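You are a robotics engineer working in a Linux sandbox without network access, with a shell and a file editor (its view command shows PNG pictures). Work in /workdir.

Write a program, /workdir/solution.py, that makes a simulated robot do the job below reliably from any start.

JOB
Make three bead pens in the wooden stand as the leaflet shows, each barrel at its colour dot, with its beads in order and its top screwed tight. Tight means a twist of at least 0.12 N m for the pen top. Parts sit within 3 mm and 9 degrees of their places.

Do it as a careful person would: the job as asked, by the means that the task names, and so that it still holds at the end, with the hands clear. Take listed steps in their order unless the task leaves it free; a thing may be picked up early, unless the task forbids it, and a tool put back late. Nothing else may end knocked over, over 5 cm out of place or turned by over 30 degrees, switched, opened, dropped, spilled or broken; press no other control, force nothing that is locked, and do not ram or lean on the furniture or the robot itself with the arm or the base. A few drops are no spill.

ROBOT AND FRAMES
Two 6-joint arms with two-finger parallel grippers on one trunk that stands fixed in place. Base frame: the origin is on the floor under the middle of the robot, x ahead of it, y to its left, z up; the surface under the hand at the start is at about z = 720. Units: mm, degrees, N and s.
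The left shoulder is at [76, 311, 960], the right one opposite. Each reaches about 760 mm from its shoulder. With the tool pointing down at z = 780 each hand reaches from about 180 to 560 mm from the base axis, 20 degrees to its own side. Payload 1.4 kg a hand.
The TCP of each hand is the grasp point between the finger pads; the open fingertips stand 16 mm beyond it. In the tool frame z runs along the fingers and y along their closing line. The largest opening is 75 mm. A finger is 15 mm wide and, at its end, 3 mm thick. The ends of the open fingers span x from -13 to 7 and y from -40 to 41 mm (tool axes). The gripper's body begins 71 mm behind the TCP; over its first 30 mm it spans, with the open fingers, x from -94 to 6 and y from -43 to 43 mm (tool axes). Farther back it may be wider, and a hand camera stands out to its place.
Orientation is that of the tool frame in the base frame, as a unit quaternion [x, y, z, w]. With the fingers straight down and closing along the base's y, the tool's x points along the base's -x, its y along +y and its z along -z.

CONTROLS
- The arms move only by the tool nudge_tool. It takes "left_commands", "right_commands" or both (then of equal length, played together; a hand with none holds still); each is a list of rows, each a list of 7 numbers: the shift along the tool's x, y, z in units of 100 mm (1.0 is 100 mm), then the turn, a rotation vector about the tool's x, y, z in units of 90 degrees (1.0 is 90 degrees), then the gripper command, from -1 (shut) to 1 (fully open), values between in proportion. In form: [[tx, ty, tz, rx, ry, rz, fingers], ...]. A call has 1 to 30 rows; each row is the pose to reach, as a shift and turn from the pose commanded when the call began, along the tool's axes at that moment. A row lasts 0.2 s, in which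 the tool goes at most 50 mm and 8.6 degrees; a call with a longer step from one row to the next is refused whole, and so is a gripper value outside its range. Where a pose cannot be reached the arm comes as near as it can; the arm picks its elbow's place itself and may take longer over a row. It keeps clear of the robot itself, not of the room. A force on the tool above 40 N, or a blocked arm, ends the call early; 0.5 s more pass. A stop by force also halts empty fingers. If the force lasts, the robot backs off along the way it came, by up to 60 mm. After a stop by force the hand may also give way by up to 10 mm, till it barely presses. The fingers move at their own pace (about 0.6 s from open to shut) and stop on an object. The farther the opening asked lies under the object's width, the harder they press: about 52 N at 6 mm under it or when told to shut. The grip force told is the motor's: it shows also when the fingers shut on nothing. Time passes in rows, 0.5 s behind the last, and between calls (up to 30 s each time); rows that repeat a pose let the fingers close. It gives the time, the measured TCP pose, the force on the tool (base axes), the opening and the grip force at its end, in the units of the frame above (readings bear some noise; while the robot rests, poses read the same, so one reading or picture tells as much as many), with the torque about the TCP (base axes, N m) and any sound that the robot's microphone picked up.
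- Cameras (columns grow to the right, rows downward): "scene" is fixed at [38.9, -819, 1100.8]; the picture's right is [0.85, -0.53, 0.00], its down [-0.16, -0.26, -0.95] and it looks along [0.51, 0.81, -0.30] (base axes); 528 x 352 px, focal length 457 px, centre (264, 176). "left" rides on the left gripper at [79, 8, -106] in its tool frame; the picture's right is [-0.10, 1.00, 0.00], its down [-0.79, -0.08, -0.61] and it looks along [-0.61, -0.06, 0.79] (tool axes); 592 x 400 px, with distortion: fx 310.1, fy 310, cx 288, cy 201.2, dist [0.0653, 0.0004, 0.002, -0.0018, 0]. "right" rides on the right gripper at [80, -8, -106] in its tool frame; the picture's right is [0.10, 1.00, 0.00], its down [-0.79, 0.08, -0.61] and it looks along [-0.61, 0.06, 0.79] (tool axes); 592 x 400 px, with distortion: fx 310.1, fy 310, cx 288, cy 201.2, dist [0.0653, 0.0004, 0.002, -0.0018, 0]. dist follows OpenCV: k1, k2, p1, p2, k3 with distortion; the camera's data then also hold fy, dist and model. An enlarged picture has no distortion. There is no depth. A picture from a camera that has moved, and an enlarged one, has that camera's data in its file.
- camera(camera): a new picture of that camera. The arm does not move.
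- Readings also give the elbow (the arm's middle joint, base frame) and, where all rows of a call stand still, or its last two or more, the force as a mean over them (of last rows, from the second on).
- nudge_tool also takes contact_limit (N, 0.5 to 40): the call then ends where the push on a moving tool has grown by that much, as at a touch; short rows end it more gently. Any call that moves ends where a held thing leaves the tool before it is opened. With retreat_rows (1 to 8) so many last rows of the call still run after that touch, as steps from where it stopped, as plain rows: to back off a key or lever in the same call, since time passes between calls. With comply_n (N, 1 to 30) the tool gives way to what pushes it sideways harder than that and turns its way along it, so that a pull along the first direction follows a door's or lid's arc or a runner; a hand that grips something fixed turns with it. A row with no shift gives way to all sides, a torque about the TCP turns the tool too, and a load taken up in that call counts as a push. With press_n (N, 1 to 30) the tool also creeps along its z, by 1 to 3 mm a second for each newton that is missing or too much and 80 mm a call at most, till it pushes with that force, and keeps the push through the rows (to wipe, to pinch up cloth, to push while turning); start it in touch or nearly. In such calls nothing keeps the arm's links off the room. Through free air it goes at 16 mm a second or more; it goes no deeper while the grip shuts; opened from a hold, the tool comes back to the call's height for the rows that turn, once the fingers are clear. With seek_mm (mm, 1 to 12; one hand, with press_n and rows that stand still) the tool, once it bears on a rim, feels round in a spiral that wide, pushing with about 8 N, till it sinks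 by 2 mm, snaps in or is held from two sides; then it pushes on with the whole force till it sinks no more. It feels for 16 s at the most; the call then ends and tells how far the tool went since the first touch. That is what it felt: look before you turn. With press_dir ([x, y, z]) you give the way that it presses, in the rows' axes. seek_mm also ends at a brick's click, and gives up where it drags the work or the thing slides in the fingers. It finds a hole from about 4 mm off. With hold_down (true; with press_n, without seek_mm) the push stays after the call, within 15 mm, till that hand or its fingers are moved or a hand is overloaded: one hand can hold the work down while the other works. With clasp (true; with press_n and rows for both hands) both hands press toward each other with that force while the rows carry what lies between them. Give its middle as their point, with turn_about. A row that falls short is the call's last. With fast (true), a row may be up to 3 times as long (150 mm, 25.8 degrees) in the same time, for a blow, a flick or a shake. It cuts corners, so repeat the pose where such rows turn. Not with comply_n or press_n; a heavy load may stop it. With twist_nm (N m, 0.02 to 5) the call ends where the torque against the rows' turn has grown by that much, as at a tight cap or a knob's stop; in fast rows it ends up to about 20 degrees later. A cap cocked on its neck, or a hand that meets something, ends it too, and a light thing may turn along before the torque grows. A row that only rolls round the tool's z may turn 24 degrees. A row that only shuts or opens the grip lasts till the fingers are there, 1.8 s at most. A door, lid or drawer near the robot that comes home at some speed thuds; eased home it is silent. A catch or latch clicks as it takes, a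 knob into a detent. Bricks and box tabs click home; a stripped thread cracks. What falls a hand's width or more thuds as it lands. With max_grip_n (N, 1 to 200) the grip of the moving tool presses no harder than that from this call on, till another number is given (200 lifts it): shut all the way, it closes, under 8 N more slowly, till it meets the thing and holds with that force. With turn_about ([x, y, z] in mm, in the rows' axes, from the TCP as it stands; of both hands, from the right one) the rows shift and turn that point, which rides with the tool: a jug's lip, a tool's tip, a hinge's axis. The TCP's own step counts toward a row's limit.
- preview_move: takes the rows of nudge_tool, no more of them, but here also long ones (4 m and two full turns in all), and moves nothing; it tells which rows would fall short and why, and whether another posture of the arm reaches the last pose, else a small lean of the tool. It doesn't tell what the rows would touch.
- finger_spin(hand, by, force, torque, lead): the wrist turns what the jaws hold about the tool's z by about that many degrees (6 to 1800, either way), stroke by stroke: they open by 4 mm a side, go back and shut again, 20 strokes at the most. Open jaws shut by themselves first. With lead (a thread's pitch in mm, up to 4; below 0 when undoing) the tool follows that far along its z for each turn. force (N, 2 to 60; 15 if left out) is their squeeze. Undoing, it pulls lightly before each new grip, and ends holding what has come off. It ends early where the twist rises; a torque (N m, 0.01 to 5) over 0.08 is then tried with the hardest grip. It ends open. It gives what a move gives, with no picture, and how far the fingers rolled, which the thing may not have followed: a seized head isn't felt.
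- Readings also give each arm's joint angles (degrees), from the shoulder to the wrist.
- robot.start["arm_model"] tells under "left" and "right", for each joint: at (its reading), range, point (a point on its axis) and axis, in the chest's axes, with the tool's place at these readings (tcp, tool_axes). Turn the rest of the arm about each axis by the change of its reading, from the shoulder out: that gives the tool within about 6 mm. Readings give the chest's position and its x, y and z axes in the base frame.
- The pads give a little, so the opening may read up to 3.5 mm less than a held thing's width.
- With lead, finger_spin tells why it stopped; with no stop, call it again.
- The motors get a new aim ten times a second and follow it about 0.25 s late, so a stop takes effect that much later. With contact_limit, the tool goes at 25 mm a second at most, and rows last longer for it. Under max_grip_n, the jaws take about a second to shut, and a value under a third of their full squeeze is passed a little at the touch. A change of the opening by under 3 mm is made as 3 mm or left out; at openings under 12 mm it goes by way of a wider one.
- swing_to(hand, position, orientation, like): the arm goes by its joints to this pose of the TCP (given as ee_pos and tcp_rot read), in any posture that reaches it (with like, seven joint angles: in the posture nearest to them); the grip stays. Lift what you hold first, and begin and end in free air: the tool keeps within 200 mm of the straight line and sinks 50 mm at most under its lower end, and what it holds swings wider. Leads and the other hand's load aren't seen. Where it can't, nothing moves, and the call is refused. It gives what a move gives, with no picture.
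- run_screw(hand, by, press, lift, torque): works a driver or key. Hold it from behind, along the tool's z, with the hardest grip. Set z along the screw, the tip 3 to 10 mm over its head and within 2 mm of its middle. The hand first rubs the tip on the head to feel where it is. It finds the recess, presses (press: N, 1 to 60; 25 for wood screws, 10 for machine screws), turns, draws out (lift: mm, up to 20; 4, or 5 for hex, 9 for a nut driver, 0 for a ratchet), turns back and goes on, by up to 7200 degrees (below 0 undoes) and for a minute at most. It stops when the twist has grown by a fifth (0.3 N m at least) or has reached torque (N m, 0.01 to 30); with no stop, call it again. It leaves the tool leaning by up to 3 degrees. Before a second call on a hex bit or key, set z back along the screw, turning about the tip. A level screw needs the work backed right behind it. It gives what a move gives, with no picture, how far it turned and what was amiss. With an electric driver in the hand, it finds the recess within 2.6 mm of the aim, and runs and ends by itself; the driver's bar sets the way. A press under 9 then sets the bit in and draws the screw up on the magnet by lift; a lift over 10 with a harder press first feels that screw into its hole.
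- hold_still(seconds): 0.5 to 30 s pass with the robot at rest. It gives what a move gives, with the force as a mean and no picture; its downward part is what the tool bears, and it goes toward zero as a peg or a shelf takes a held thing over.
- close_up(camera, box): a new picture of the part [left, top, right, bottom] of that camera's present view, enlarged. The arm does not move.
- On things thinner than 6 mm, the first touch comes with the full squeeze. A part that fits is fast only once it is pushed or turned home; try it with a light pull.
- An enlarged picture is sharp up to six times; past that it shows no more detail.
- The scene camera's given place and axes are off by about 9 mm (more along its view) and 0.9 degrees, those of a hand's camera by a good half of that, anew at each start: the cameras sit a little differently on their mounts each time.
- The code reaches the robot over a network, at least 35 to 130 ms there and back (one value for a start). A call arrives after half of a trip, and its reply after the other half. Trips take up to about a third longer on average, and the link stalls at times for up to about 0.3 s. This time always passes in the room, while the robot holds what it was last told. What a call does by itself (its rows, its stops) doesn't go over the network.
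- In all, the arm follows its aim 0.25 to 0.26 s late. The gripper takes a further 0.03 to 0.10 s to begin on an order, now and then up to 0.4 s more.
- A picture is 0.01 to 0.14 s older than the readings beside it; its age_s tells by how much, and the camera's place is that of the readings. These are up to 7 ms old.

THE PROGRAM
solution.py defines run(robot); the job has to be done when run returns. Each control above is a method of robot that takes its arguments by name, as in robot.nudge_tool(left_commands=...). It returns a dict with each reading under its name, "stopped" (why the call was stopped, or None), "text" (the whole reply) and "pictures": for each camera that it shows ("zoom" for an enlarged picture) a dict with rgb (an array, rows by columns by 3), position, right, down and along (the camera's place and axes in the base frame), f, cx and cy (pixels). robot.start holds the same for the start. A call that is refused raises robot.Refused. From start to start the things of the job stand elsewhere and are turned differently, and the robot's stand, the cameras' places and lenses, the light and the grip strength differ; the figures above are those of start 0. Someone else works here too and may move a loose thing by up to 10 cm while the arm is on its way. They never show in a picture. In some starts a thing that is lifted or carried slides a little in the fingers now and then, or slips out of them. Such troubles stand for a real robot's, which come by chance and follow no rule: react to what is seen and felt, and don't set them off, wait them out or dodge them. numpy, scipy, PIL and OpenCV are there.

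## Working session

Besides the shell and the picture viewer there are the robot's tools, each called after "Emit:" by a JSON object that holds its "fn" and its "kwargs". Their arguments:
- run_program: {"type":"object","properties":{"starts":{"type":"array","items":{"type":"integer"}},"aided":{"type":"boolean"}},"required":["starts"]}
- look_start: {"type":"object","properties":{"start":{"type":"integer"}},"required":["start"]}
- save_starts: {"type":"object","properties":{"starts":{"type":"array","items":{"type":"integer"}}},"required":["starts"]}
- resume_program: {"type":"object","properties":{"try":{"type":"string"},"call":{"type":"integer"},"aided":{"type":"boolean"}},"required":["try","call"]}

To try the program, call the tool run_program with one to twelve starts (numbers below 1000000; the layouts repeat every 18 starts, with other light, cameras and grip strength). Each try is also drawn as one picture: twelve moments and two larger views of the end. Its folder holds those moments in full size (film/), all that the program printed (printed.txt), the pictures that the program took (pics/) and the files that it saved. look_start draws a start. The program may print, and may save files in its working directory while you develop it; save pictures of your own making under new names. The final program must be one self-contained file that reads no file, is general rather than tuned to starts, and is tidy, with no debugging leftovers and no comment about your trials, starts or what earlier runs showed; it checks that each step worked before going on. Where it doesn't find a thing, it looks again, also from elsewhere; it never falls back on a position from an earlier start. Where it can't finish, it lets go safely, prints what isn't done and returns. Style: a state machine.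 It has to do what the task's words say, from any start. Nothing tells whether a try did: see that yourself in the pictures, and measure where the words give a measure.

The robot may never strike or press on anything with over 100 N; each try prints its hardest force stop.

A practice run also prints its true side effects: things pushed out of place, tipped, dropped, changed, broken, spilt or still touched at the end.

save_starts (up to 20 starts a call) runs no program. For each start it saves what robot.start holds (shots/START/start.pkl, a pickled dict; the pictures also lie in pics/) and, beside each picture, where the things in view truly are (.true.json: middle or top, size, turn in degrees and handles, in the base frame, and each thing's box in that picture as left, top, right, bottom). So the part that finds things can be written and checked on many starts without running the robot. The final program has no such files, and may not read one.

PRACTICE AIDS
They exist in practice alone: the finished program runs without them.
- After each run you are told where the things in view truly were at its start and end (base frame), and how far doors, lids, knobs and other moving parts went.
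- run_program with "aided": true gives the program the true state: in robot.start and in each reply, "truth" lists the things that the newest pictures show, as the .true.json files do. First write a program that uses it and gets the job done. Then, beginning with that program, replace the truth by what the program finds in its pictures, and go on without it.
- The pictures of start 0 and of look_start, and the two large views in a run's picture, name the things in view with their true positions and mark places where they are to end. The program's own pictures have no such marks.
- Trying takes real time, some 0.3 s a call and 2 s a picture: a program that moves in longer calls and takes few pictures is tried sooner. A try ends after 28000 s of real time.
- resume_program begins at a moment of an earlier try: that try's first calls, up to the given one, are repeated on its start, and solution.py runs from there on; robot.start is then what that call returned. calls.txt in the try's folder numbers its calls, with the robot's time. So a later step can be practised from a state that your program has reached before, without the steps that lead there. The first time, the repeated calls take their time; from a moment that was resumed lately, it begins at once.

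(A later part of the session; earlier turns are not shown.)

```bash
cd /workdir; cat src/70_work.py
```

```text
# ---------------------------------------------------------------- the steps of the work

@dataclass
class Held:
    """A part in a hand, with its middle (a barrel: its foot) and its axis in the tool's frame."""
    arm: Arm
    part: Part
    centre: np.ndarray
    axis: np.ndarray
    width: float
    last_tilt: float
    last_yaw: float

    @property
    def lost(self):
        return self.arm.width < self.width - 4

    @property
    def upright_tilt(self):
        """The tool's tilt at which the part stands upright."""
        return np.degrees(np.arctan2(-self.axis[0], -self.axis[2]))


@dataclass
class Sight:
    """A rod's tip as the watching hand sees it, and by how much that hand sees the other off its readings."""
    tip: np.ndarray
    offset: np.ndarray
    doubt: float
    part_seen: bool = False

    @property
    def target(self):
        """The tip for the hand that holds the part."""
        return self.tip - self.offset


class Worker(Scout):
    """Takes parts and builds the pens."""

    def __init__(self, robot):
        super().__init__(robot)
        self.held = self.watcher = None

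    # ---- taking a bead or a top

    def reach_for(self, part, grip):
        """Opens the hand over a part and looks at it from there."""
        grip.arm.opening = jaws_for(part.shape)
        self.travel(grip.arm, grip.p + 45 * UP, grip.yaw, grip.tilt)
        return grip.arm.look(3.5, at=part.centre)

    def straddle(self, part, grip):
        """Sets the open fingers down on both sides of a part; gives its middle in the tool's frame."""
        arm = grip.arm
        goal = pinch_poses(self.room, part, np.array([grip.yaw]), np.array([grip.tilt]))[0][0]
        wanted = grip.rot.T @ (part.centre - goal)
        corner = HEEL - [TIP_WIDTH * (grip.tilt < 0), 0, 0]
        landing = goal + grip.rot @ corner
        arm.go((goal + 20 * UP, grip.yaw, grip.tilt), pace=12)
        arm.hover(landing - 2.5 * UP, grip.rot, corner, 8, 1.2)
        for attempt in range(4):
            arm.touch_down(corner, landing[2])
            landed = arm.locate(corner)
            centre = part.centre + np.clip(landed[2] - landing[2] - 0.5, -7, 3) * UP
            view = arm.look(4, at=centre)
            patch = Patch(view, centre, detail=6.0)
            shift, score, _ = fit_outline(patch, centre, part.shape, 5, part.axis)
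            dbg('low', part.kind, score, shift, centre[2] - part.centre[2])
            if score < 0.35:
                break
            p, rot = arm.pose()
            point = rot.T @ (meeting(view.planes(patch.pixel(shift)), centre, (5, 5, 0.6)) - p)
            miss = rot @ (point - wanted) * [1, 1, 0]
            dbg('  miss', turn(UP, -grip.yaw) @ miss)
            ahead, leeway = miss @ level(grip.yaw), 0.25 * attempt
            if -2.5 - leeway < ahead < (1.5 if part.shape is FLAT else 2.5) + leeway and np.linalg.norm(miss) < 3.5:
                return point * [1, 0, 1]
            arm.dip(-5, corner)
            arm.hover(landed + miss, grip.rot, corner, 3, 1.0, 1.5)
        arm.shift(45 * UP)
        raise Trouble("the %s part did not come between the fingers" % part.kind)

    def take(self, part, grip):
        arm = grip.arm
        self.room.tried.append(grip)
        centre = self.straddle(part, grip)
        arm.grip(0, max_grip_n=22)
        held = Held(arm, part, centre, arm.pose()[1].T @ part.axis, arm.width, grip.last_tilt, grip.last_yaw)
        dbg('grip', arm.width, arm.squeeze)
        if abs(arm.width - part.shape.width + 1) > 3.5:
            self.let_go(arm, part.shape)
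            raise Trouble("the fingers did not close on the %s part" % part.kind)
        self.held = held
        self.room.parts.remove(part)
        arm.shift(10 * UP, pace=4)
        arm.shift(35 * UP)
        self.check_hold()

    def check_hold(self):
        if self.held.lost:
            raise Trouble("the %s part slipped out" % self.held.part.kind)

    def let_go(self, arm, shape):
        arm.grip(jaws_for(shape))
        arm.shift(12 * UP, pace=5)
        arm.shift(35 * UP)

    def set_down(self, pen):
        """Puts the held bead or top on a free spot of the mat; gives where its middle should be."""
        held, arm, shape = self.held, self.held.arm, self.held.part.shape
        (spot, yaw), tilt = free_spot(self.room, held, pen), held.last_tilt
        rot = attitude(yaw, tilt)
        skin = np.vstack([held.centre + shape.hull() @ frame(held.axis).T, finger_points(arm.width)])
        lowest = held.centre + rot.T @ UP * ((skin - held.centre) @ rot[2]).min()
        dbg('set down', spot, yaw, tilt, rot @ held.axis, lowest - held.centre)
        self.travel(arm, spot + 40 * UP - rot @ lowest, yaw, tilt, load=[np.r_[held.centre, 9]])
        self.check_hold()
        arm.go((spot + 12 * UP - rot @ lowest, yaw, tilt), pace=8)
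        arm.touch_down(lowest, spot[2])
        centre = arm.locate(held.centre) * [1, 1, 0] + (spot[2] + shape.height / 2) * UP
        dbg('  down', arm.locate(lowest) - spot, arm.force, arm.width)
        self.held = None
        self.let_go(arm, shape)
        return centre

    # ---- barrels

    def take_barrel(self, barrel, grip):
        arm = grip.arm
        arm.opening = 32
        self.travel(arm, grip.p + 15 * UP - 40 * level(grip.yaw), grip.yaw, grip.tilt)
        view = arm.look(3, at=barrel.mark.at - 10 * UP)
        seen = barrel_near(view, barrel.kind, barrel.mark.at, 14)
        if not seen:
            self.room.barrels.remove(barrel)
            raise Trouble("the %s barrel is not where it was" % barrel.kind)
        self.calibration.add(seen, barrel.mark, 0.3)
        self.calibration.solve(2)
        view.place()
        neck = meeting(view.planes(seen.pixel), barrel.mark.at)
        goal = neck - BARREL_GRIP * UP
        arm.go((goal, grip.yaw, grip.tilt), pace=8)
        arm.settle(goal, grip.rot, across=1.0, along=2.0)
        arm.grip(0, max_grip_n=200)
        dbg('barrel', barrel.kind, arm.side, grip.yaw, grip.tilt, arm.pose()[0] - goal, arm.width, arm.squeeze)
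        if not 6 < arm.width < 11:
            arm.grip(32)
            arm.shift(15 * UP - 40 * level(grip.yaw))
            raise Trouble("the fingers did not close on the %s barrel" % barrel.kind)
        p, rot = arm.pose()
        foot = neck - (BARREL_LENGTH - COLLAR) * UP
        self.held = Held(arm, barrel, rot.T @ (foot - p), rot.T @ UP, arm.width, grip.last_tilt, grip.last_yaw)
        self.room.barrels.remove(barrel)
        arm.shift(50 * UP, pace=6)
        self.check_hold()

    def measure_barrel(self, pen):
        """Finds where the held barrel is, as against its socket, and how it leans."""
        held, arm, mouth = self.held, self.held.arm, pen.socket.at
        p, rot = arm.pose()
        axis = rot @ held.axis
        end = p + rot @ held.centre + NIB * axis
        views = arm.look(2, at=end + 10 * UP), self.room.other(arm).look(3, at=end - 8 * UP)
        own, side = seen = [barrel_near(view, pen.colour, end, 16, axis, np.arange(-20, 21.0)) for view in views]
        patch = Patch(views[1], mouth, (26, 26))
        place, depth = hole_in(patch, mouth, SOCKET_RADIUS, 12)
        dbg('  foot', place, depth, [s and round(s.score, 2) for s in seen])
        if not all(seen) or depth < 0.4:
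            raise Trouble("the %s barrel is not to be seen over its socket" % pen.colour)
        end = meeting(views[0].planes(own.pixel)[:1] + moved(views[1].planes(side.pixel), mouth - patch.room(place)), end)
        axis = unit(meeting([(unit(np.cross(one.view.ray(one.pixel), one.axis)), 0 * UP) for one in seen], axis))
        dbg('  in hand', rot.T @ (end - NIB * axis - p) - held.centre, axis * 57, 'off', end - NIB * axis - mouth)
        held.centre, held.axis = rot.T @ (end - NIB * axis - p), rot.T @ axis
        return Seen("socket", views[1], patch.pixel(place), mouth, depth)

    def seat(self, pen, swing):
        """Lets the held barrel down into its socket."""
        held, arm, mouth, yaw = self.held, self.held.arm, pen.socket.at, self.held.last_yaw
        rot = attitude(yaw, held.upright_tilt)
        load = [np.r_[held.centre + length * held.axis, 5] for length in range(5, 140, 10)]
        self.travel(arm, mouth + 25 * UP - rot @ held.centre, yaw, held.upright_tilt, load=load)
        self.check_hold()
        self.watch(arm, mouth + 20 * UP, yaw, pen, swing)
        for _ in range(3):
            for _ in range(2):
                socket = self.measure_barrel(pen)
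                arm.hover(mouth, attitude(yaw, held.upright_tilt), held.centre, 6, 1.0)
                self.check_hold()
            sunk = arm.sink(arm.locate(held.centre)[2] - mouth[2] + 26, held.centre, patience=2)
            depth = mouth[2] - arm.locate(held.centre)[2]
            dbg(' sunk', sunk, depth, arm.force)
            self.check_hold()
            if depth > NIB + 2:
                break
            arm.dip(-depth - 16, held.centre)
        else:
            raise Trouble("the %s barrel does not go into its socket" % pen.colour)
        arm.grip(16)
        arm.grip(30)
        self.held = None
        arm.shift(-35 * level(yaw))
        self.calibration.add(socket, pen.socket, 0.4)
        self.calibration.solve(2)

    # ---- threading

    def watch(self, arm, target, yaw, pen, swing):
        """Brings the other hand's camera to look at a point of a pen, swung round from an arm's heading."""
        self.watcher = self.room.other(arm)
        if not self.face(self.watcher, target, yaw + swing * arm.sign, 48, 250, ignore=[pen], sway=(30, 18, 70)):
            raise Trouble("no place to watch the %s pen from" % pen.colour)

    def rod_planes(self, pen, view, tip, bottom):
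        """The planes in which a view shows a rod's tip, with the held part's bottom at a height above it."""
        ray = unit(tip - view.at)
        covered = max(7 * -ray[2] / np.hypot(*ray[:2]) + 1.5 - bottom, 0)
        bare = pen.tip[2] - pen.filled(pen.layers)[2]
        planes, reach = [], 8
        if bare - covered < 10:
            shape = KINDS[pen.beads[-1]][0]
            centre = tip - (bare + shape.height / 2) * UP
            patch = Patch(view, centre, (22, 22), 5.0)
            shift, score, _ = fit_outline(patch, centre, shape, 8)
            dbg('  bead below', score, shift)
            if score > 0.3:
                planes, reach, tip = view.planes(patch.pixel(shift))[:1], 2, tip + patch.room(shift) - centre
        if bare - covered > 3.5:
            seen = rod_near(view, tip - covered * UP, min(bare - covered - 1, 22), reach, end=not covered)
            if seen:
                planes = view.planes(seen.pixel)[:1 if covered else 2]
        if not planes:
            raise Trouble("the rod of the %s pen is not to be seen" % pen.colour)
        return planes

    def find_held(self, sight, own, side):
        """Finds the held part along the ray of its own hand's picture, by the picture from the side."""
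        held, arm, shape = self.held, self.held.arm, self.held.part.shape
        p, rot = arm.pose()
        centre, axis = p + rot @ held.centre, rot @ held.axis
        patch = Patch(own, centre, detail=6.0)
        shift, score, _ = fit_outline(patch, centre, shape, 5, axis)
        planes = own.planes(patch.pixel(shift)) if score > 0.35 else []
        centre = meeting(planes + [(rot[:, 1], centre)], centre, (1.5, 1.5, 2.5))
        patch = Patch(side, centre + sight.offset, (30, 30), 6.0)
        found, fingers, outline = fingers_near(patch, p + sight.offset, rot, arm.width, min(2 + 2 * sight.doubt, 10))
        if fingers > 0.3:
            sight.offset, sight.doubt = sight.offset + patch.room(found) - patch.point, 1.0
            patch.hide(outline)
        ray, seen_at = unit(centre - own.at), centre + sight.offset
        slide = patch.flat(seen_at + ray) - patch.flat(seen_at)
        weight = np.linalg.inv(3.5 ** 2 * np.outer(slide, slide) + sight.doubt ** 2 * np.eye(2))
        shift, share = outline_near(patch, seen_at, shape, axis, weight)
        sight.part_seen = share > 0.25
        dbg('  held own %.2f fingers %.2f' % (score, fingers), found, 'arc %.2f' % share, shift, 'depth %.1f' % (3.5 ** 2 * slide @ weight @ shift))
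        if sight.part_seen:
            centre = centre + 3.5 ** 2 * (slide @ weight @ shift) * ray
            sight.offset, sight.doubt = patch.room(patch.flat(seen_at) + shift) - centre, 1.0
        elif sight.doubt > 1.5:
            raise Trouble("the %s hand is not to be seen from the side" % arm.side)
        held.centre = rot.T @ (centre - p)
        sight.doubt = 1.5

    def measure(self, pen, sight):
        """Finds the held part and the rod's tip in both hands' pictures."""
        held, arm, half = self.held, self.held.arm, self.held.part.shape.height / 2
        middle = (arm.locate(held.centre) + sight.target - 6 * UP) / 2
        own, side = arm.look(3.5, at=middle), self.watcher.look(4.2, at=middle + sight.offset)
        old = held.centre
        self.find_held(sight, own, side)
        bottom = arm.locate(held.centre)[2] - half - sight.target[2]
        planes = self.rod_planes(pen, side, sight.tip, bottom)
        planes += moved(self.rod_planes(pen, own, sight.target, bottom)[:1], sight.offset)
        sight.tip = meeting(planes, sight.tip)
        dbg('  measure', sight.offset, 'hold', held.centre - old, 'tip', sight.tip - pen.tip, 'rel', arm.locate(held.centre) - sight.target - half * UP)

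    def line_up(self, pen, rot, sight, search):
        """Brings the held part's bore over a rod's tip."""
        held, arm = self.held, self.held.arm
        for attempt in range(4):
            self.measure(pen, sight)
            goal = sight.target + search + (held.part.shape.height / 2 - 0.5) * UP
            out = arm.locate(held.centre) - goal
            miss = np.linalg.norm(out + out[2] * arm.arc(held.centre))
            if 1.5 < out[2] < 8 and miss < 0.5 + 0.25 * attempt:
                return
            ok = arm.hover(goal, rot, held.centre, 5, 0.45, 1.5)
            dbg('  hover', ok, 'was %.1f' % miss)
            self.check_hold()

    def thread(self, pen, swing):
        """Puts the held bead or top on a pen's rod, and lets go once the rod is seen to be in it."""
        held, arm, shape = self.held, self.held.arm, self.held.part.shape
        half, tilt = shape.height / 2, held.upright_tilt
        depth, enough = (5.5, 3.2) if shape is CAP else (11.0, 7.0)
        yaw = threading_yaws(self.room, arm, pen, [tilt])[tilt][0]
        rot, sight = attitude(yaw, tilt), Sight(pen.tip, np.zeros(3), 5.0)
        self.travel(arm, pen.tip + (half + 28) * UP - rot @ held.centre, yaw, tilt, load=[np.r_[held.centre, 9]])
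        self.check_hold()
        arm.hover(pen.tip + half * UP, rot, held.centre, 11, 3.0, 3.0)
        self.watch(arm, pen.tip, yaw, pen, swing)
        for search in (0, 0, 1.2, -1.2):
            self.line_up(pen, rot, sight, search * level(yaw + 90 * (swing > 90)))
            ok = arm.sink(arm.locate(held.centre)[2] - half - sight.target[2] + depth, held.centre)
            dbg(' sunk', ok, arm.force)
            self.check_hold()
            self.measure(pen, sight)
            miss = sight.target + half * UP - arm.locate(held.centre)
            if np.hypot(*miss[:2]) < 3.5 and miss[2] > enough:
                break
            arm.dip(-miss[2] - 11, held.centre)
        else:
            raise Trouble("the %s part does not go on the %s pen" % (held.part.kind, pen.colour))
        arm.grip(jaws_for(shape) + 2)
        self.held = None
        arm.shift(30 * UP - 15 * level(yaw))

    def shows_next(self, pen, view):
        """Whether a view shows the part that a pen was to get next in its place."""
        if not pen.seated:
            return barrel_near(view, pen.colour, pen.neck, 11) is not None
        shape, colour = KINDS[LEAFLET[pen.colour][pen.layers]]
        centre = pen.crown if shape is CAP else pen.filled(pen.layers) + shape.height / 2 * UP
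        if pen.layers:
            last = KINDS[pen.beads[-1]][0]
            below = pen.filled(pen.layers) - last.height / 2 * UP + last.hull()
        else:
            below = pen.neck + np.vstack([circle(BARREL_RADIUS, z) for z in (COLLAR, -14)])
        patch = Patch(view, centre, (22, 34), 5.0)
        rims = [rim(patch.flat(hull)) for hull in (below, centre + shape.hull())]
        place, _ = patch.match(*np.concatenate(rims, 1), 9)
        shift, score, _ = fit_outline(patch, patch.room(place), shape, 1.5)
        gap = colour_gap(body_colour(patch, place + shift, 0.4 * shape.width), colour)
        dbg('check', LEAFLET[pen.colour][pen.layers], score, place, 'gap', gap)
        return score > 0.46 and gap < 0.45

    # ---- screwing

    def hold_barrel(self, pen, stance, deeper):
        """Grips a pen's barrel between the stand and its first bead."""
        arm, rot = stance.holder, attitude(stance.yaw, HOLD_TILT)
        arm.opening = 30
        self.travel(arm, pen.waist + 6 * UP - 24 * level(stance.yaw) - rot @ HOLD_POINT, stance.yaw, HOLD_TILT)
        view = arm.look(3, at=pen.neck - 10 * UP)
        neck = barrel_near(view, pen.colour, pen.neck, 14)
        if not neck:
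            raise Trouble("the %s barrel is not to be seen" % pen.colour)
        waist = meeting(view.planes(neck.pixel), pen.neck, (4, 4, 4)) + pen.waist - pen.neck + deeper * level(stance.yaw)
        arm.go((waist + 4 * UP - rot @ HOLD_POINT, stance.yaw, HOLD_TILT), pace=5)
        ok = arm.settle(waist, rot, HOLD_POINT, across=0.8, along=1.2)
        arm.grip(0, max_grip_n=200)
        dbg('holder', 'waist', waist - pen.waist, ok, arm.locate(HOLD_POINT) - waist, arm.width, arm.squeeze, arm.force)
        if not 7.5 < arm.width < 10.5:
            raise Trouble("the fingers did not close on the %s barrel" % pen.colour)

    def find_top(self, pen, stance):
        """Where the top's middle is, as seen from both ends of the turning hand's stroke."""
        arm, planes, above = stance.turner, [], pen.crown + 22 * UP
        arm.opening = TURN_OPENING
        start = above - attitude(stance.last, stance.tilt) @ stance.point
        self.travel(arm, start, stance.last, stance.tilt, hands_gap=0)
        arm.wary = True
        for yaw in (stance.last, stance.first):
            arm.pivot(above, stance.point, yaw, stance.tilt)
            view = arm.look(3.5, at=pen.crown)
            patch = Patch(view, pen.crown, (24, 24), 5.0)
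            shift, score, _ = fit_outline(patch, pen.crown, CAP, 11)
            dbg('  top', score, shift)
            if score < 0.42:
                raise Trouble("the top of the %s pen is not to be seen" % pen.colour)
            planes += view.planes(patch.pixel(shift))
        centre = meeting(planes, pen.crown, (4, 4, 2))
        dbg('  centre', centre - pen.crown, [round(n @ (centre - at), 1) for n, at in planes])
        return centre

    def stroke(self, stance, centre, bias, opening):
        """Turns the hand round a top and back; gives the turn, and the twist and opening at its end."""
        arm = stance.turner
        arm.settle(centre, attitude(stance.first, stance.tilt), stance.point, across=2.0, along=1.8, tries=6)
        start = arm.yaw
        was = arm.locate(stance.point) - centre
        stance.last = arm.pivot(centre, stance.point, stance.last, stance.tilt, opening=opening, max_grip_n=200)
        result = wrap(start - arm.yaw), arm.twist(centre), arm.width
        dbg('stroke', was, arm.locate(stance.point) - centre, '%.0f M %.2f w %.1f' % result, arm.force, stance.first, stance.last, [l[:80] for l in arm.reply['text'].split('\n') if not l.startswith(('left','right','chest','time'))])
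        STATE(arm)
        stance.first = arm.pivot(centre + bias, stance.point, stance.first, stance.tilt, opening=TURN_OPENING)
        bias += 0.5 * np.clip(centre - arm.locate(stance.point), -3, 3)
        if stance.first - stance.last < 18:
            raise Trouble("the %s hand has no room to turn" % arm.side)
        return result

    def tighten(self, pen, stance):
        """Turns a top stroke by stroke, until it has long taken more than the twist asked for."""
        arm, bias = stance.turner, np.zeros(3)
        centre = self.find_top(pen, stance)
        arm.hover(centre, attitude(stance.first, stance.tilt), stance.point, 0, 1.2, 1.5)
        idle = np.mean([self.stroke(stance, centre, bias, TURN_OPENING)[1] for _ in range(2)])
        limit, firm, misses = max(MOST_TURN, pen.turned + 500), [], 0
        while len(firm) < 3 or sum(firm) < FIRM_TURN:
            if pen.turned > limit:
                raise Trouble("the top of the %s pen does not get tight" % pen.colour)
            turned, twist, width = self.stroke(stance, centre, bias, 0)
            if abs(width - CAP.width + 1) > 2:
                misses += 1
                if misses > 2:
                    raise Trouble("the fingers did not close on the top of the %s pen" % pen.colour)
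                continue
            pen.turned += max(turned - 4, 5)
            firm = firm + [turned] if twist - idle > TIGHT else firm[1:]
            if SHORT and pen.turned > SHORT: break
        pen.tight = True

    def leave_pen(self, stance):
        """Takes both hands off a pen."""
        turner, holder = stance.turner, stance.holder
        if np.linalg.norm(turner.locate(stance.point) - holder.locate(HOLD_POINT)) < 150:
            turner.grip(TURN_OPENING)
            turner.shift(40 * UP)
        turner.wary = False
        self.park(turner)
        holder.grip(24)
        holder.shift(6 * UP - 30 * level(stance.yaw), pace=6)
        self.park(holder)
```

```bash
cd /workdir; cat src/50_room.py src/55_grips.py
```

```text
# ---------------------------------------------------------------- the room and ways through it

@dataclass(eq=False)
class Part:
    """A loose bead, top or barrel. Its mark lies rise above its middle; axis is None while unknown."""
    kind: str
    mark: Mark
    rise: float = 0.0
    axis: np.ndarray = None
    facing: float = 0.0

    @property
    def centre(self):
        return self.mark.at - self.rise * UP

    @property
    def shape(self):
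        return KINDS[self.kind][0]

    @property
    def upright(self):
        return self.axis is not None and self.axis[2] > 0.98

    @property
    def rest(self):
        """How far its middle is above what it lies on."""
        if self.axis is None:
            return self.shape.height / 2
        return -(self.shape.hull(self.facing) @ frame(self.axis).T)[:, 2].min()

    def suits(self, yaw):
        """Whether a hand with this heading would close squarely on it."""
        return self.shape is not FACETED or not self.upright or abs(wrap(yaw - self.facing - 30, 60)) < 13


@dataclass(eq=False)
class Pen:
    """A place in the stand and what has been built there."""
    colour: str
    socket: Mark
    seated: bool = False
    layers: int = 0
    turned: float = 0.0
    tight: bool = False

    @property
    def neck(self):
        return self.socket.at * [1, 1, 0] + (SOCKET_FLOOR_Z + BARREL_LENGTH - COLLAR) * UP

    @property
    def tip(self):
        return self.neck + (COLLAR + ROD_LENGTH) * UP

    @property
    def waist(self):
        return self.socket.at * [1, 1, 0] + HOLD_Z * UP

    @property
    def crown(self):
        """The middle of its top."""
        return self.filled(4) + (CAP.height / 2 + 0.5) * UP

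    @property
    def beads(self):
        return LEAFLET[self.colour][:min(self.layers, 4)]

    def filled(self, count):
        """The point of the rod up to which its first beads reach."""
        return self.neck + (COLLAR + sum(KINDS[kind][0].height for kind in LEAFLET[self.colour][:count])) * UP


def finger_points(opening):
    """Points on the skin of both fingers, in the tool's frame."""
    return np.array([(x, side * (opening / 2 + y), z) for z, front, thickness in FINGER
                     for x in np.linspace(FINGERTIP[0], front, 3 + int(-front / 14))
                     for side in (-1, 1) for y in (0, thickness / 2, thickness)])


def hand_balls():
    """Balls (x, y, z, radius) that fill the gripper's body, its motor and its camera."""
    body = [(x, y, -86, 17) for x in (-8, -32, -56, -80) for y in (-28, 0, 28)]
    motor = [(-44, 0, z, 33) for z in (-120, -140, -160)]
    bracket = [(x, 0, -141 + x / 14, 8) for x in (0, 15, 30, 45, 60)]
    camera = [(x, y, z, 8) for x, z in ((86, -114), (94, -124), (75, -122), (83, -133)) for y in (-13, 0, 13)]
    return np.array(body + motor + bracket + camera, float)


def body(arm, q, opening, load=()):
    """Centres and radii of balls that stand for an arm at joint angles q, with what it carries."""
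    p, rot, axes, joints = arm.chain.links(q)
    fingers = finger_points(opening)
    balls = np.vstack([np.c_[fingers, np.zeros(len(fingers))], hand_balls(), *load])
    share = np.linspace(0, 1, 9)[:, None]
    forearm = joints[..., 2:3, :] * (1 - share) + joints[..., 3:4, :] * share
    wrist = joints[..., 4:5, :] + np.array([[-22], [0], [22]]) * axes[..., 4:5, :]
    link = (wrist[..., :1, :] + joints[..., 3:4, :]) / 2
    centres = np.concatenate([p[..., None, :] + balls[:, :3] @ rot.swapaxes(-1, -2), forearm, link, wrist], -2)
    return centres, np.r_[balls[:, 3], np.full(9, 47.0), np.full(4, 40.0)]


def apart(still, moving):
    """The gap between each ball of the moving body and the still one."""
    (their_centres, their_radii), (centres, radii) = still, moving
    return np.min([cKDTree(their_centres[their_radii == r]).query(centres, distance_upper_bound=150)[0] - r
                   for r in np.unique(their_radii)], 0) - radii


def box_distance(points, low, high):
    out = np.maximum(low - points, points - high)
    return np.linalg.norm(np.maximum(out, 0), axis=-1) + np.minimum(out.max(-1), 0)


class Room:
    """What is known to stand where, and which poses and paths keep clear of it."""

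    def __init__(self, arms):
        self.arms = arms
        self.pens, self.parts, self.barrels, self.tried = [], [], [], []
        self.origin, self.axes = np.array([520.0, 0.0, 0.0]), np.eye(3)

    def other(self, arm):
        return self.arms[arm is self.arms[0]]

    def align(self):
        """Takes the board's place from the sockets."""
        at = np.array(sorted((pen.socket.at for pen in self.pens), key=lambda p: p[1]))
        self.origin, self.axes = at.mean(0) * [1, 1, 0], turn(UP, heading(at[-1] - at[0]) - 90)

    def on_board(self, points):
        return self.origin + np.asarray(points, float) @ self.axes.T

    def local(self, points):
        return (points - self.origin) @ self.axes

    def off_mat(self, points):
        """How far points are outside the mat's edge; below zero within."""
        return box_distance(self.local(points)[..., :2], *MAT[:, :2])

    def floor(self, points):
        return np.where(self.off_mat(points) < 0, MAT_Z, TABLE_Z)

    def gaps(self, points, ignore=()):
        """The distance of points from the nearest thing on the table."""
        posts = [(part.centre, 0, 9.5) for part in self.parts if part not in ignore]
        for barrel in self.barrels:
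            if barrel not in ignore:
                posts += [(barrel.mark.at - 75 * UP, 75, 5), (barrel.mark.at, COLLAR + ROD_LENGTH, 2)]
        for pen in self.pens:
            if pen.seated and pen not in ignore:
                posts += [(pen.neck - 50 * UP, 50, 5), (pen.neck + 10 * UP, 54, 9.5 if pen.layers else 2)]
        posts += [(pin, 4, 1.5) for pin in self.on_board(PINS)]
        local = self.local(points)
        gaps = box_distance(points, *PLATE)
        for low, high in FIXTURES:
            gaps = np.minimum(gaps, box_distance(local, low, high))
        for foot, height, radius in posts:
            gaps = np.minimum(gaps, box_distance(points, foot, foot + height * UP) - radius)
        return gaps

    def clearance(self, arm, q, opening, ignore=(), load=(), hands_gap=20.0):
        """How far an arm at q keeps from everything; fingertips count as 6 mm off the mat when on it.

        The robot keeps clear of itself by its readings, so these count for the plate and the other arm.
        """
        centres, radii = body(arm, q + arm.bend(q), opening, load)
        local = self.local(centres)
        floor = np.minimum(box_distance(local, *MAT), box_distance(local, *TABLE)) + 6 * (radii == 0)
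        as_read, other = body(arm, q, opening, load), self.other(arm)
        gaps = np.minimum.reduce([self.gaps(centres, ignore), floor, box_distance(as_read[0], *PLATE) - PLATE_MARGIN])
        if np.isfinite(hands_gap):
            gaps = np.minimum(gaps, apart(body(other, other.q, other.width), as_read) + radii - hands_gap)
        return (gaps - radii).min(-1)

    @staticmethod
    def postures(arm, p, rot):
        """Joint angles for tool poses, and a cost that is endless out of reach and grows near limits."""
        q, miss = arm.joints_for(p, rot)
        limits = arm.chain.limits + np.outer(np.arange(6) == 2, [16, -18])
        room = np.minimum(q - limits[:, 0], limits[:, 1] - q).min(-1)
        return q, np.where((miss < 0.5) & (room > 4), np.maximum(1 - room / 24, 0) ** 2 * 3, np.inf)

    def way_to(self, arm, p, yaw, tilt, ignore=(), load=(), hands_gap=20.0):
        """A joint path to a pose: the lowest that keeps clear, or else the one that keeps clearest."""
        here, axes = arm.pose()
        ends = [(here, *yaw_and_tilt(axes)), (p, yaw, tilt)]
        best = None
        for height, back in [(0, 0)] + list(itertools.product((810, 870, 930, 980), (0, 50, 110))):
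            stops = []
            for at, its_yaw, its_tilt in ends:
                if at[2] < height - 10:
                    top = at * [1, 1, 0] + height * UP - back * unit((at - arm.chain.base) * [1, 1, 0])
                    stops.append((top, its_yaw, its_tilt))
            if height and not stops:
                continue
            path, miss = arm.route(stops + ends[1:])
            if miss.max() > 1 or path[:, 2].max() > 160:
                continue
            whole = np.vstack([arm.q, path])
            gaps = self.clearance(arm, whole, max(arm.width, arm.opening), ignore, load, hands_gap)
            steps = np.linalg.norm(np.diff(arm.chain.pose(whole)[0], axis=0), axis=1)
            gone = np.r_[0, np.cumsum(steps)]
            need = np.minimum(28, np.minimum(gaps[0] + 0.2 * gone, gaps[-1] + 0.2 * (gone[-1] - gone)) - 4)
            spare = (gaps - need).min()
            if spare >= 0:
                return path
            if gaps[1:-1].min(initial=99) > 4 and (best is None or spare > best[0]):
                best = spare, path
        if best is None:
            raise Trouble("no clear way for the %s arm" % arm.side)
        return best[1]

    def viewpoints(self, arm, target, yaw, tilt, distance, ignore=(), sway=(40, 20, 70)):
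        """Tool poses (position, yaw, tilt) that show the target, those nearest to the wish first."""
        steps = np.array(list(itertools.product(*(np.linspace(-1, 1, n) for n in (9, 7, 5)))))
        yaws, tilts, distances = (steps * sway + [yaw, tilt, distance]).T
        rot = attitude(yaws, tilts)
        eye = target - distances[:, None] * (rot @ arm.mount_axes @ unit(np.array([0, -0.33, 1])))
        p = eye - rot @ arm.mount_at
        q, cost = self.postures(arm, p, rot)
        cost = cost + (steps ** 2) @ [3, 1.5, 1]
        if any(isinstance(thing, Pen) for thing in ignore):
            cost[np.abs(unit((eye - target) * [1, 1, 0]) @ self.axes[:, 0]) < 0.24] += 4
        for k in np.argsort(cost)[:np.isfinite(cost).sum()]:
            sight = target + np.linspace(25, distances[k], 40)[:, None] * unit(eye[k] - target)
            if self.gaps(sight, ignore).min() > 4 and self.clearance(arm, q[k], arm.opening) > 25:
                yield p[k], yaws[k], tilts[k]

# ---------------------------------------------------------------- choosing how to hold things

# The cost of putting a part down once more on its way.
DETOUR = 25.0


@dataclass
class Grip:
    """A way to take a part: the tool's pose on it, and the tilt and heading at which it is let go."""
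    arm: Arm
    p: np.ndarray
    yaw: float
    tilt: float
    cost: float
    last_tilt: float = 0.0
    last_yaw: float = 0.0
    direct: bool = True

    @property
    def rot(self):
        return attitude(self.yaw, self.tilt)


def jaws_for(shape):
    return shape.width + 10


def pinch_points(rise, tilts):
    """For each tilt the point between the pads, rise above their lowest corner, that is safest to aim at."""
    sin, cos = np.sin(np.radians(tilts)), np.cos(np.radians(tilts))
    inset = np.minimum(1.5 + (rise - 1.5 * (sin + cos)) / (2 * np.maximum(sin, 0.01)), 6.0)
    depth = (rise - (inset - TIP_WIDTH * (sin < 0)) * sin) / cos
    return HEEL - np.stack([inset, 0 * inset, depth], -1)


def pinch_poses(room, part, yaws, tilts):
    """Where the TCP goes to pinch a part low down, and how deep in the pads the part then sits."""
    rot, shifts = attitude(yaws, tilts), np.array([0, -3, -6, 3, 6])[:, None]
    p = part.centre - (rot @ pinch_points(part.rest, tilts)[..., None])[..., 0] + shifts[..., None] * level(yaws)
    tips = p[..., None, :] + finger_points(jaws_for(part.shape))[:58] @ rot.swapaxes(-1, -2)
    p[..., 2] += np.maximum((np.where(room.off_mat(tips) < 2, MAT_Z, TABLE_Z) - tips[..., 2]).max(-1), 0)
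    inset, _, depth = np.moveaxis(HEEL - np.einsum("kni,nij->knj", part.centre - p, rot), -1, 0)
    depth = np.minimum.reduce([depth, inset, (TIP_WIDTH - inset + depth) / np.sqrt(2)])
    best = (np.minimum(depth, 4) - 0.2 * np.abs(shifts)).argmax(0), np.arange(len(yaws))
    return p[best], depth[best] + 2.5 * (part.shape is CAP and part.upright)


def grips(room, arm, part, tilts, yaws=None):
    """The ways in which an arm can take a part, with their costs."""
    azimuth = heading(part.centre - arm.chain.base)
    if yaws is None and part.shape is FACETED:
        yaws = (part.facing + 30 + np.add.outer(np.arange(0, 360, 60), [-7, 0, 7])).ravel()
    elif yaws is None:
        yaws = azimuth + np.arange(-110, 111, 10)
    yaws, tilts = (grid.ravel() for grid in np.meshgrid(yaws, tilts))
    p, depth = pinch_poses(room, part, yaws, tilts)
    q, cost = room.postures(arm, np.array([p, p + 45 * UP]), attitude(yaws, tilts))
    cost = cost.mean(0) + (wrap(yaws - azimuth) / 50) ** 2 + np.where(depth > 1, np.maximum(3.2 - depth, 0) * 4, np.inf)
    for old in room.tried:
        unlike = np.linalg.norm(np.c_[p - old.p, wrap(yaws - old.yaw), 1.5 * (tilts - old.tilt)], axis=1) / 25
        cost += 12 * (old.arm is arm) * np.exp(-unlike ** 2)
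    usable = np.flatnonzero(np.isfinite(cost))
    if len(usable) == 0:
        return []
    gaps = room.clearance(arm, q[:, usable], jaws_for(part.shape), [part], hands_gap=-np.inf).min(0)
    return [Grip(arm, p[k], yaws[k], tilts[k], cost[k] + max(6 - gap, 0) ** 2 / 3, tilts[k])
            for k, gap in zip(usable, gaps) if gap > 0]


def stretch(q):
    """A cost for postures in which the arm is too straight to be moved finely."""
    return (np.maximum(STRETCHED - q[..., 2], 0) / 12) ** 2


def threading_yaws(room, arm, pen, tilts):
    """For each tilt the best heading of an arm at a pen's rod, and its cost."""
    swings = np.arange(-40, 41, 10)
    yaws = heading(pen.tip - arm.chain.base) + swings
    rot = attitude(*np.meshgrid(yaws, tilts))
    p = pen.tip + np.array([35, -8])[:, None, None, None] * UP - rot @ [2, 0, 12]
    q, cost = room.postures(arm, p, rot)
    cost = cost.max(0) + stretch(q[1]) + ((swings + 10 * arm.sign) / 25) ** 2
    return {tilt: (yaws[row.argmin()], row.min()) for tilt, row in zip(tilts, cost)}


def best_grip(room, part, pen):
    """The best way to take an upright part and bring it to a pen with the same hand, or None."""
    tilts, found = np.arange(0, 46, 5), []
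    for arm in room.arms:
        at_rod = threading_yaws(room, arm, pen, tilts)
        for grip in grips(room, arm, part, tilts):
            grip.cost += at_rod[grip.tilt][1] + ((grip.tilt - 20) / 20) ** 2
            found.append(grip)
    return min((grip for grip in found if np.isfinite(grip.cost)), key=lambda grip: grip.cost, default=None)


def moving_grip(room, part):
    """The best way to take a part that is to be put down elsewhere and, if it can be, stood up; or None."""
    found, tilts = [], np.arange(-35, 51, 5)
    if part.axis[2] < -0.9:
        ways = [(None, 70.0)]
    elif part.upright:
        ways = [(None, 0.0)]
    else:
        ends = [part.axis] if part.shape is CAP else [part.axis, -part.axis]
        ways = [([heading(sense * end)], sense * np.degrees(np.arccos(end[2]))) for end in ends for sense in (1, -1)]
    for arm, (yaws, slope) in itertools.product(room.arms, ways):
        for grip in grips(room, arm, part, tilts, yaws):
            grip.last_tilt, grip.direct = np.clip(grip.tilt + slope, -25, 50), False
            short = abs(grip.tilt + slope - grip.last_tilt) / (24 if part.shape is CAP else 16)
            if short > 1:
                grip.last_tilt, grip.cost = grip.tilt, grip.cost + 40
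            else:
                grip.cost += 5 * short ** 2
            grip.cost += DETOUR + ((grip.tilt - 15) / 30) ** 2 + ((grip.last_tilt - 15) / 25) ** 2
            found.append(grip)
    return min(found, key=lambda grip: grip.cost, default=None)


def plan_grip(room, part, pen):
    """How to take a bead or top: straight to a pen if that goes well, or else to move it first; or None."""
    grip = part.upright and best_grip(room, part, pen)
    return grip if grip and grip.cost < DETOUR else moving_grip(room, part)


def free_spot(room, held, pen):
    """A place on the mat and a heading for putting a held part down, from where it can best go on to a pen."""
    arm, found = held.arm, []
    spots = room.on_board([(x, y, MAT_Z) for x in range(-135, 96, 23) for y in range(-180, 391, 30)])
    spots = spots[room.gaps(spots + 7 * UP) > 24]
    swings = np.arange(-90, 91, 15)
    yaws = heading(spots - arm.chain.base)[:, None] + swings
    rot = attitude(yaws, held.last_tilt)
    p = spots[:, None] + 8 * UP - rot @ held.centre
    q, cost = room.postures(arm, np.array([p, p + 45 * UP]), rot)
    cost = cost.sum(0) + stretch(q[0]) + np.linalg.norm(spots - pen.socket.at, axis=1)[:, None] / 100 + (swings / 60) ** 2
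    while np.isfinite(cost).any() and len(found) < 20:
        row, column = at = np.unravel_index(cost.argmin(), cost.shape)
        if room.clearance(arm, q[0][at], 30, hands_gap=-np.inf) > 4.5:
            axis = rot[at] @ held.axis
            stands = axis[2] > 0.85 or (axis[2] < -0.85 and held.part.shape is not CAP)
            grip = plan_grip(room, Part(held.part.kind, Mark(spots[row] + 7 * UP, 1), 0, UP if stands else axis), pen)
            found.append((cost[at] + (grip.cost if grip else 200), spots[row], yaws[at]))
            if grip and grip.cost < 4:
                break
            cost[np.outer(np.linalg.norm(spots - spots[row], axis=1) < 70, np.abs(swings - swings[column]) < 35)] = np.inf
        cost[at] = np.inf
    if not found:
        raise Trouble("no place to put the %s part down" % held.part.kind)
    dbg('  spots', len(found), min(f[0] for f in found))
    return min(found, key=lambda choice: choice[0])[1:]


def barrel_grip(room, barrel, pen):
    """The best way to take an upright barrel under its neck and bring it to its socket, or None."""
    found, tilts = [], np.arange(35, 61, 5)
    for arm in room.arms:
        ends = []
        for neck, rise in ((barrel.mark.at, 0), (pen.neck, 15)):
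            p, swings = neck - (BARREL_GRIP - rise) * UP, np.arange(-40, 41, 10)
            yaws = heading(p - arm.chain.base) + swings
            q, cost = room.postures(arm, np.array([p, p + 45 * UP])[:, None, None], attitude(*np.meshgrid(yaws, tilts)))
            gaps = room.clearance(arm, q[0], 32, [barrel], hands_gap=-np.inf)
            ends.append((yaws, cost.sum(0) + stretch(q[0]) + np.maximum(14 - gaps, 0) + (swings / 25) ** 2))
        for row, tilt in enumerate(tilts):
            cost = sum(cost[row].min() for _, cost in ends) + abs(tilt - 48) / 10
            yaw, last_yaw = (yaws[cost[row].argmin()] for yaws, cost in ends)
            found.append(Grip(arm, barrel.mark.at - BARREL_GRIP * UP, yaw, tilt, cost, tilt, last_yaw))
    return min((grip for grip in found if np.isfinite(grip.cost)), key=lambda grip: grip.cost, default=None)


@dataclass
class Stance:
    """How one hand holds a barrel still while the other turns the top from one heading to another."""
    holder: Arm
    yaw: float
    turner: Arm
    tilt: float
    first: float
    last: float

    @property
    def point(self):
        return pinch_points(TURN_RISE, self.tilt)


def stances(room, pen):
    """The ways to screw a pen's top, the best first."""
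    found = []
    for holder in room.arms:
        turner = room.other(holder)
        yaws = -holder.sign * np.arange(-30, 101, 10.0)
        rot = attitude(yaws, HOLD_TILT)
        q, cost = room.postures(holder, pen.waist - rot @ HOLD_POINT, rot)
        gaps = room.clearance(holder, q, 24, [pen], hands_gap=-np.inf)
        cost = cost + stretch(q) + np.where(gaps > 3, np.maximum(8 - gaps, 0), np.inf)
        sweep, tilts = np.arange(-130, 131, 10.0), np.arange(0, 61, 5.0)
        rot = attitude(*np.meshgrid(sweep, tilts))
        reach = (rot @ pinch_points(TURN_RISE, tilts)[:, None, :, None])[..., 0]
        turning, strain = room.postures(turner, pen.crown - reach, rot)
        strain += stretch(turning) + np.maximum(14 - room.clearance(turner, turning, 22, [pen], hands_gap=-np.inf), 0)
        usable = strain < 12
        for k in np.flatnonzero(np.isfinite(cost)):
            gaps = np.full(strain.shape, -np.inf)
            gaps[usable] = apart(body(holder, q[k], 10), body(turner, turning[usable], 22)).min(-1)
            costs = strain + (np.maximum(12 - gaps, 0) / 3) ** 2 + cost[k] + tilts[:, None] / 30
            for count in range(4, 11):
                total = np.lib.stride_tricks.sliding_window_view(costs, count, 1).max(-1) - 4 * np.log((count - 1) / 9)
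                row, column = np.unravel_index(total.argmin(), total.shape)
                found.append((total[row, column], Stance(holder, yaws[k], turner, tilts[row],
                                                         sweep[column + count - 1], sweep[column])))
    dbg('merit', min(m for m, _ in found))
    return [stance for total, stance in sorted(found, key=lambda pair: pair[0]) if total < 30]
```

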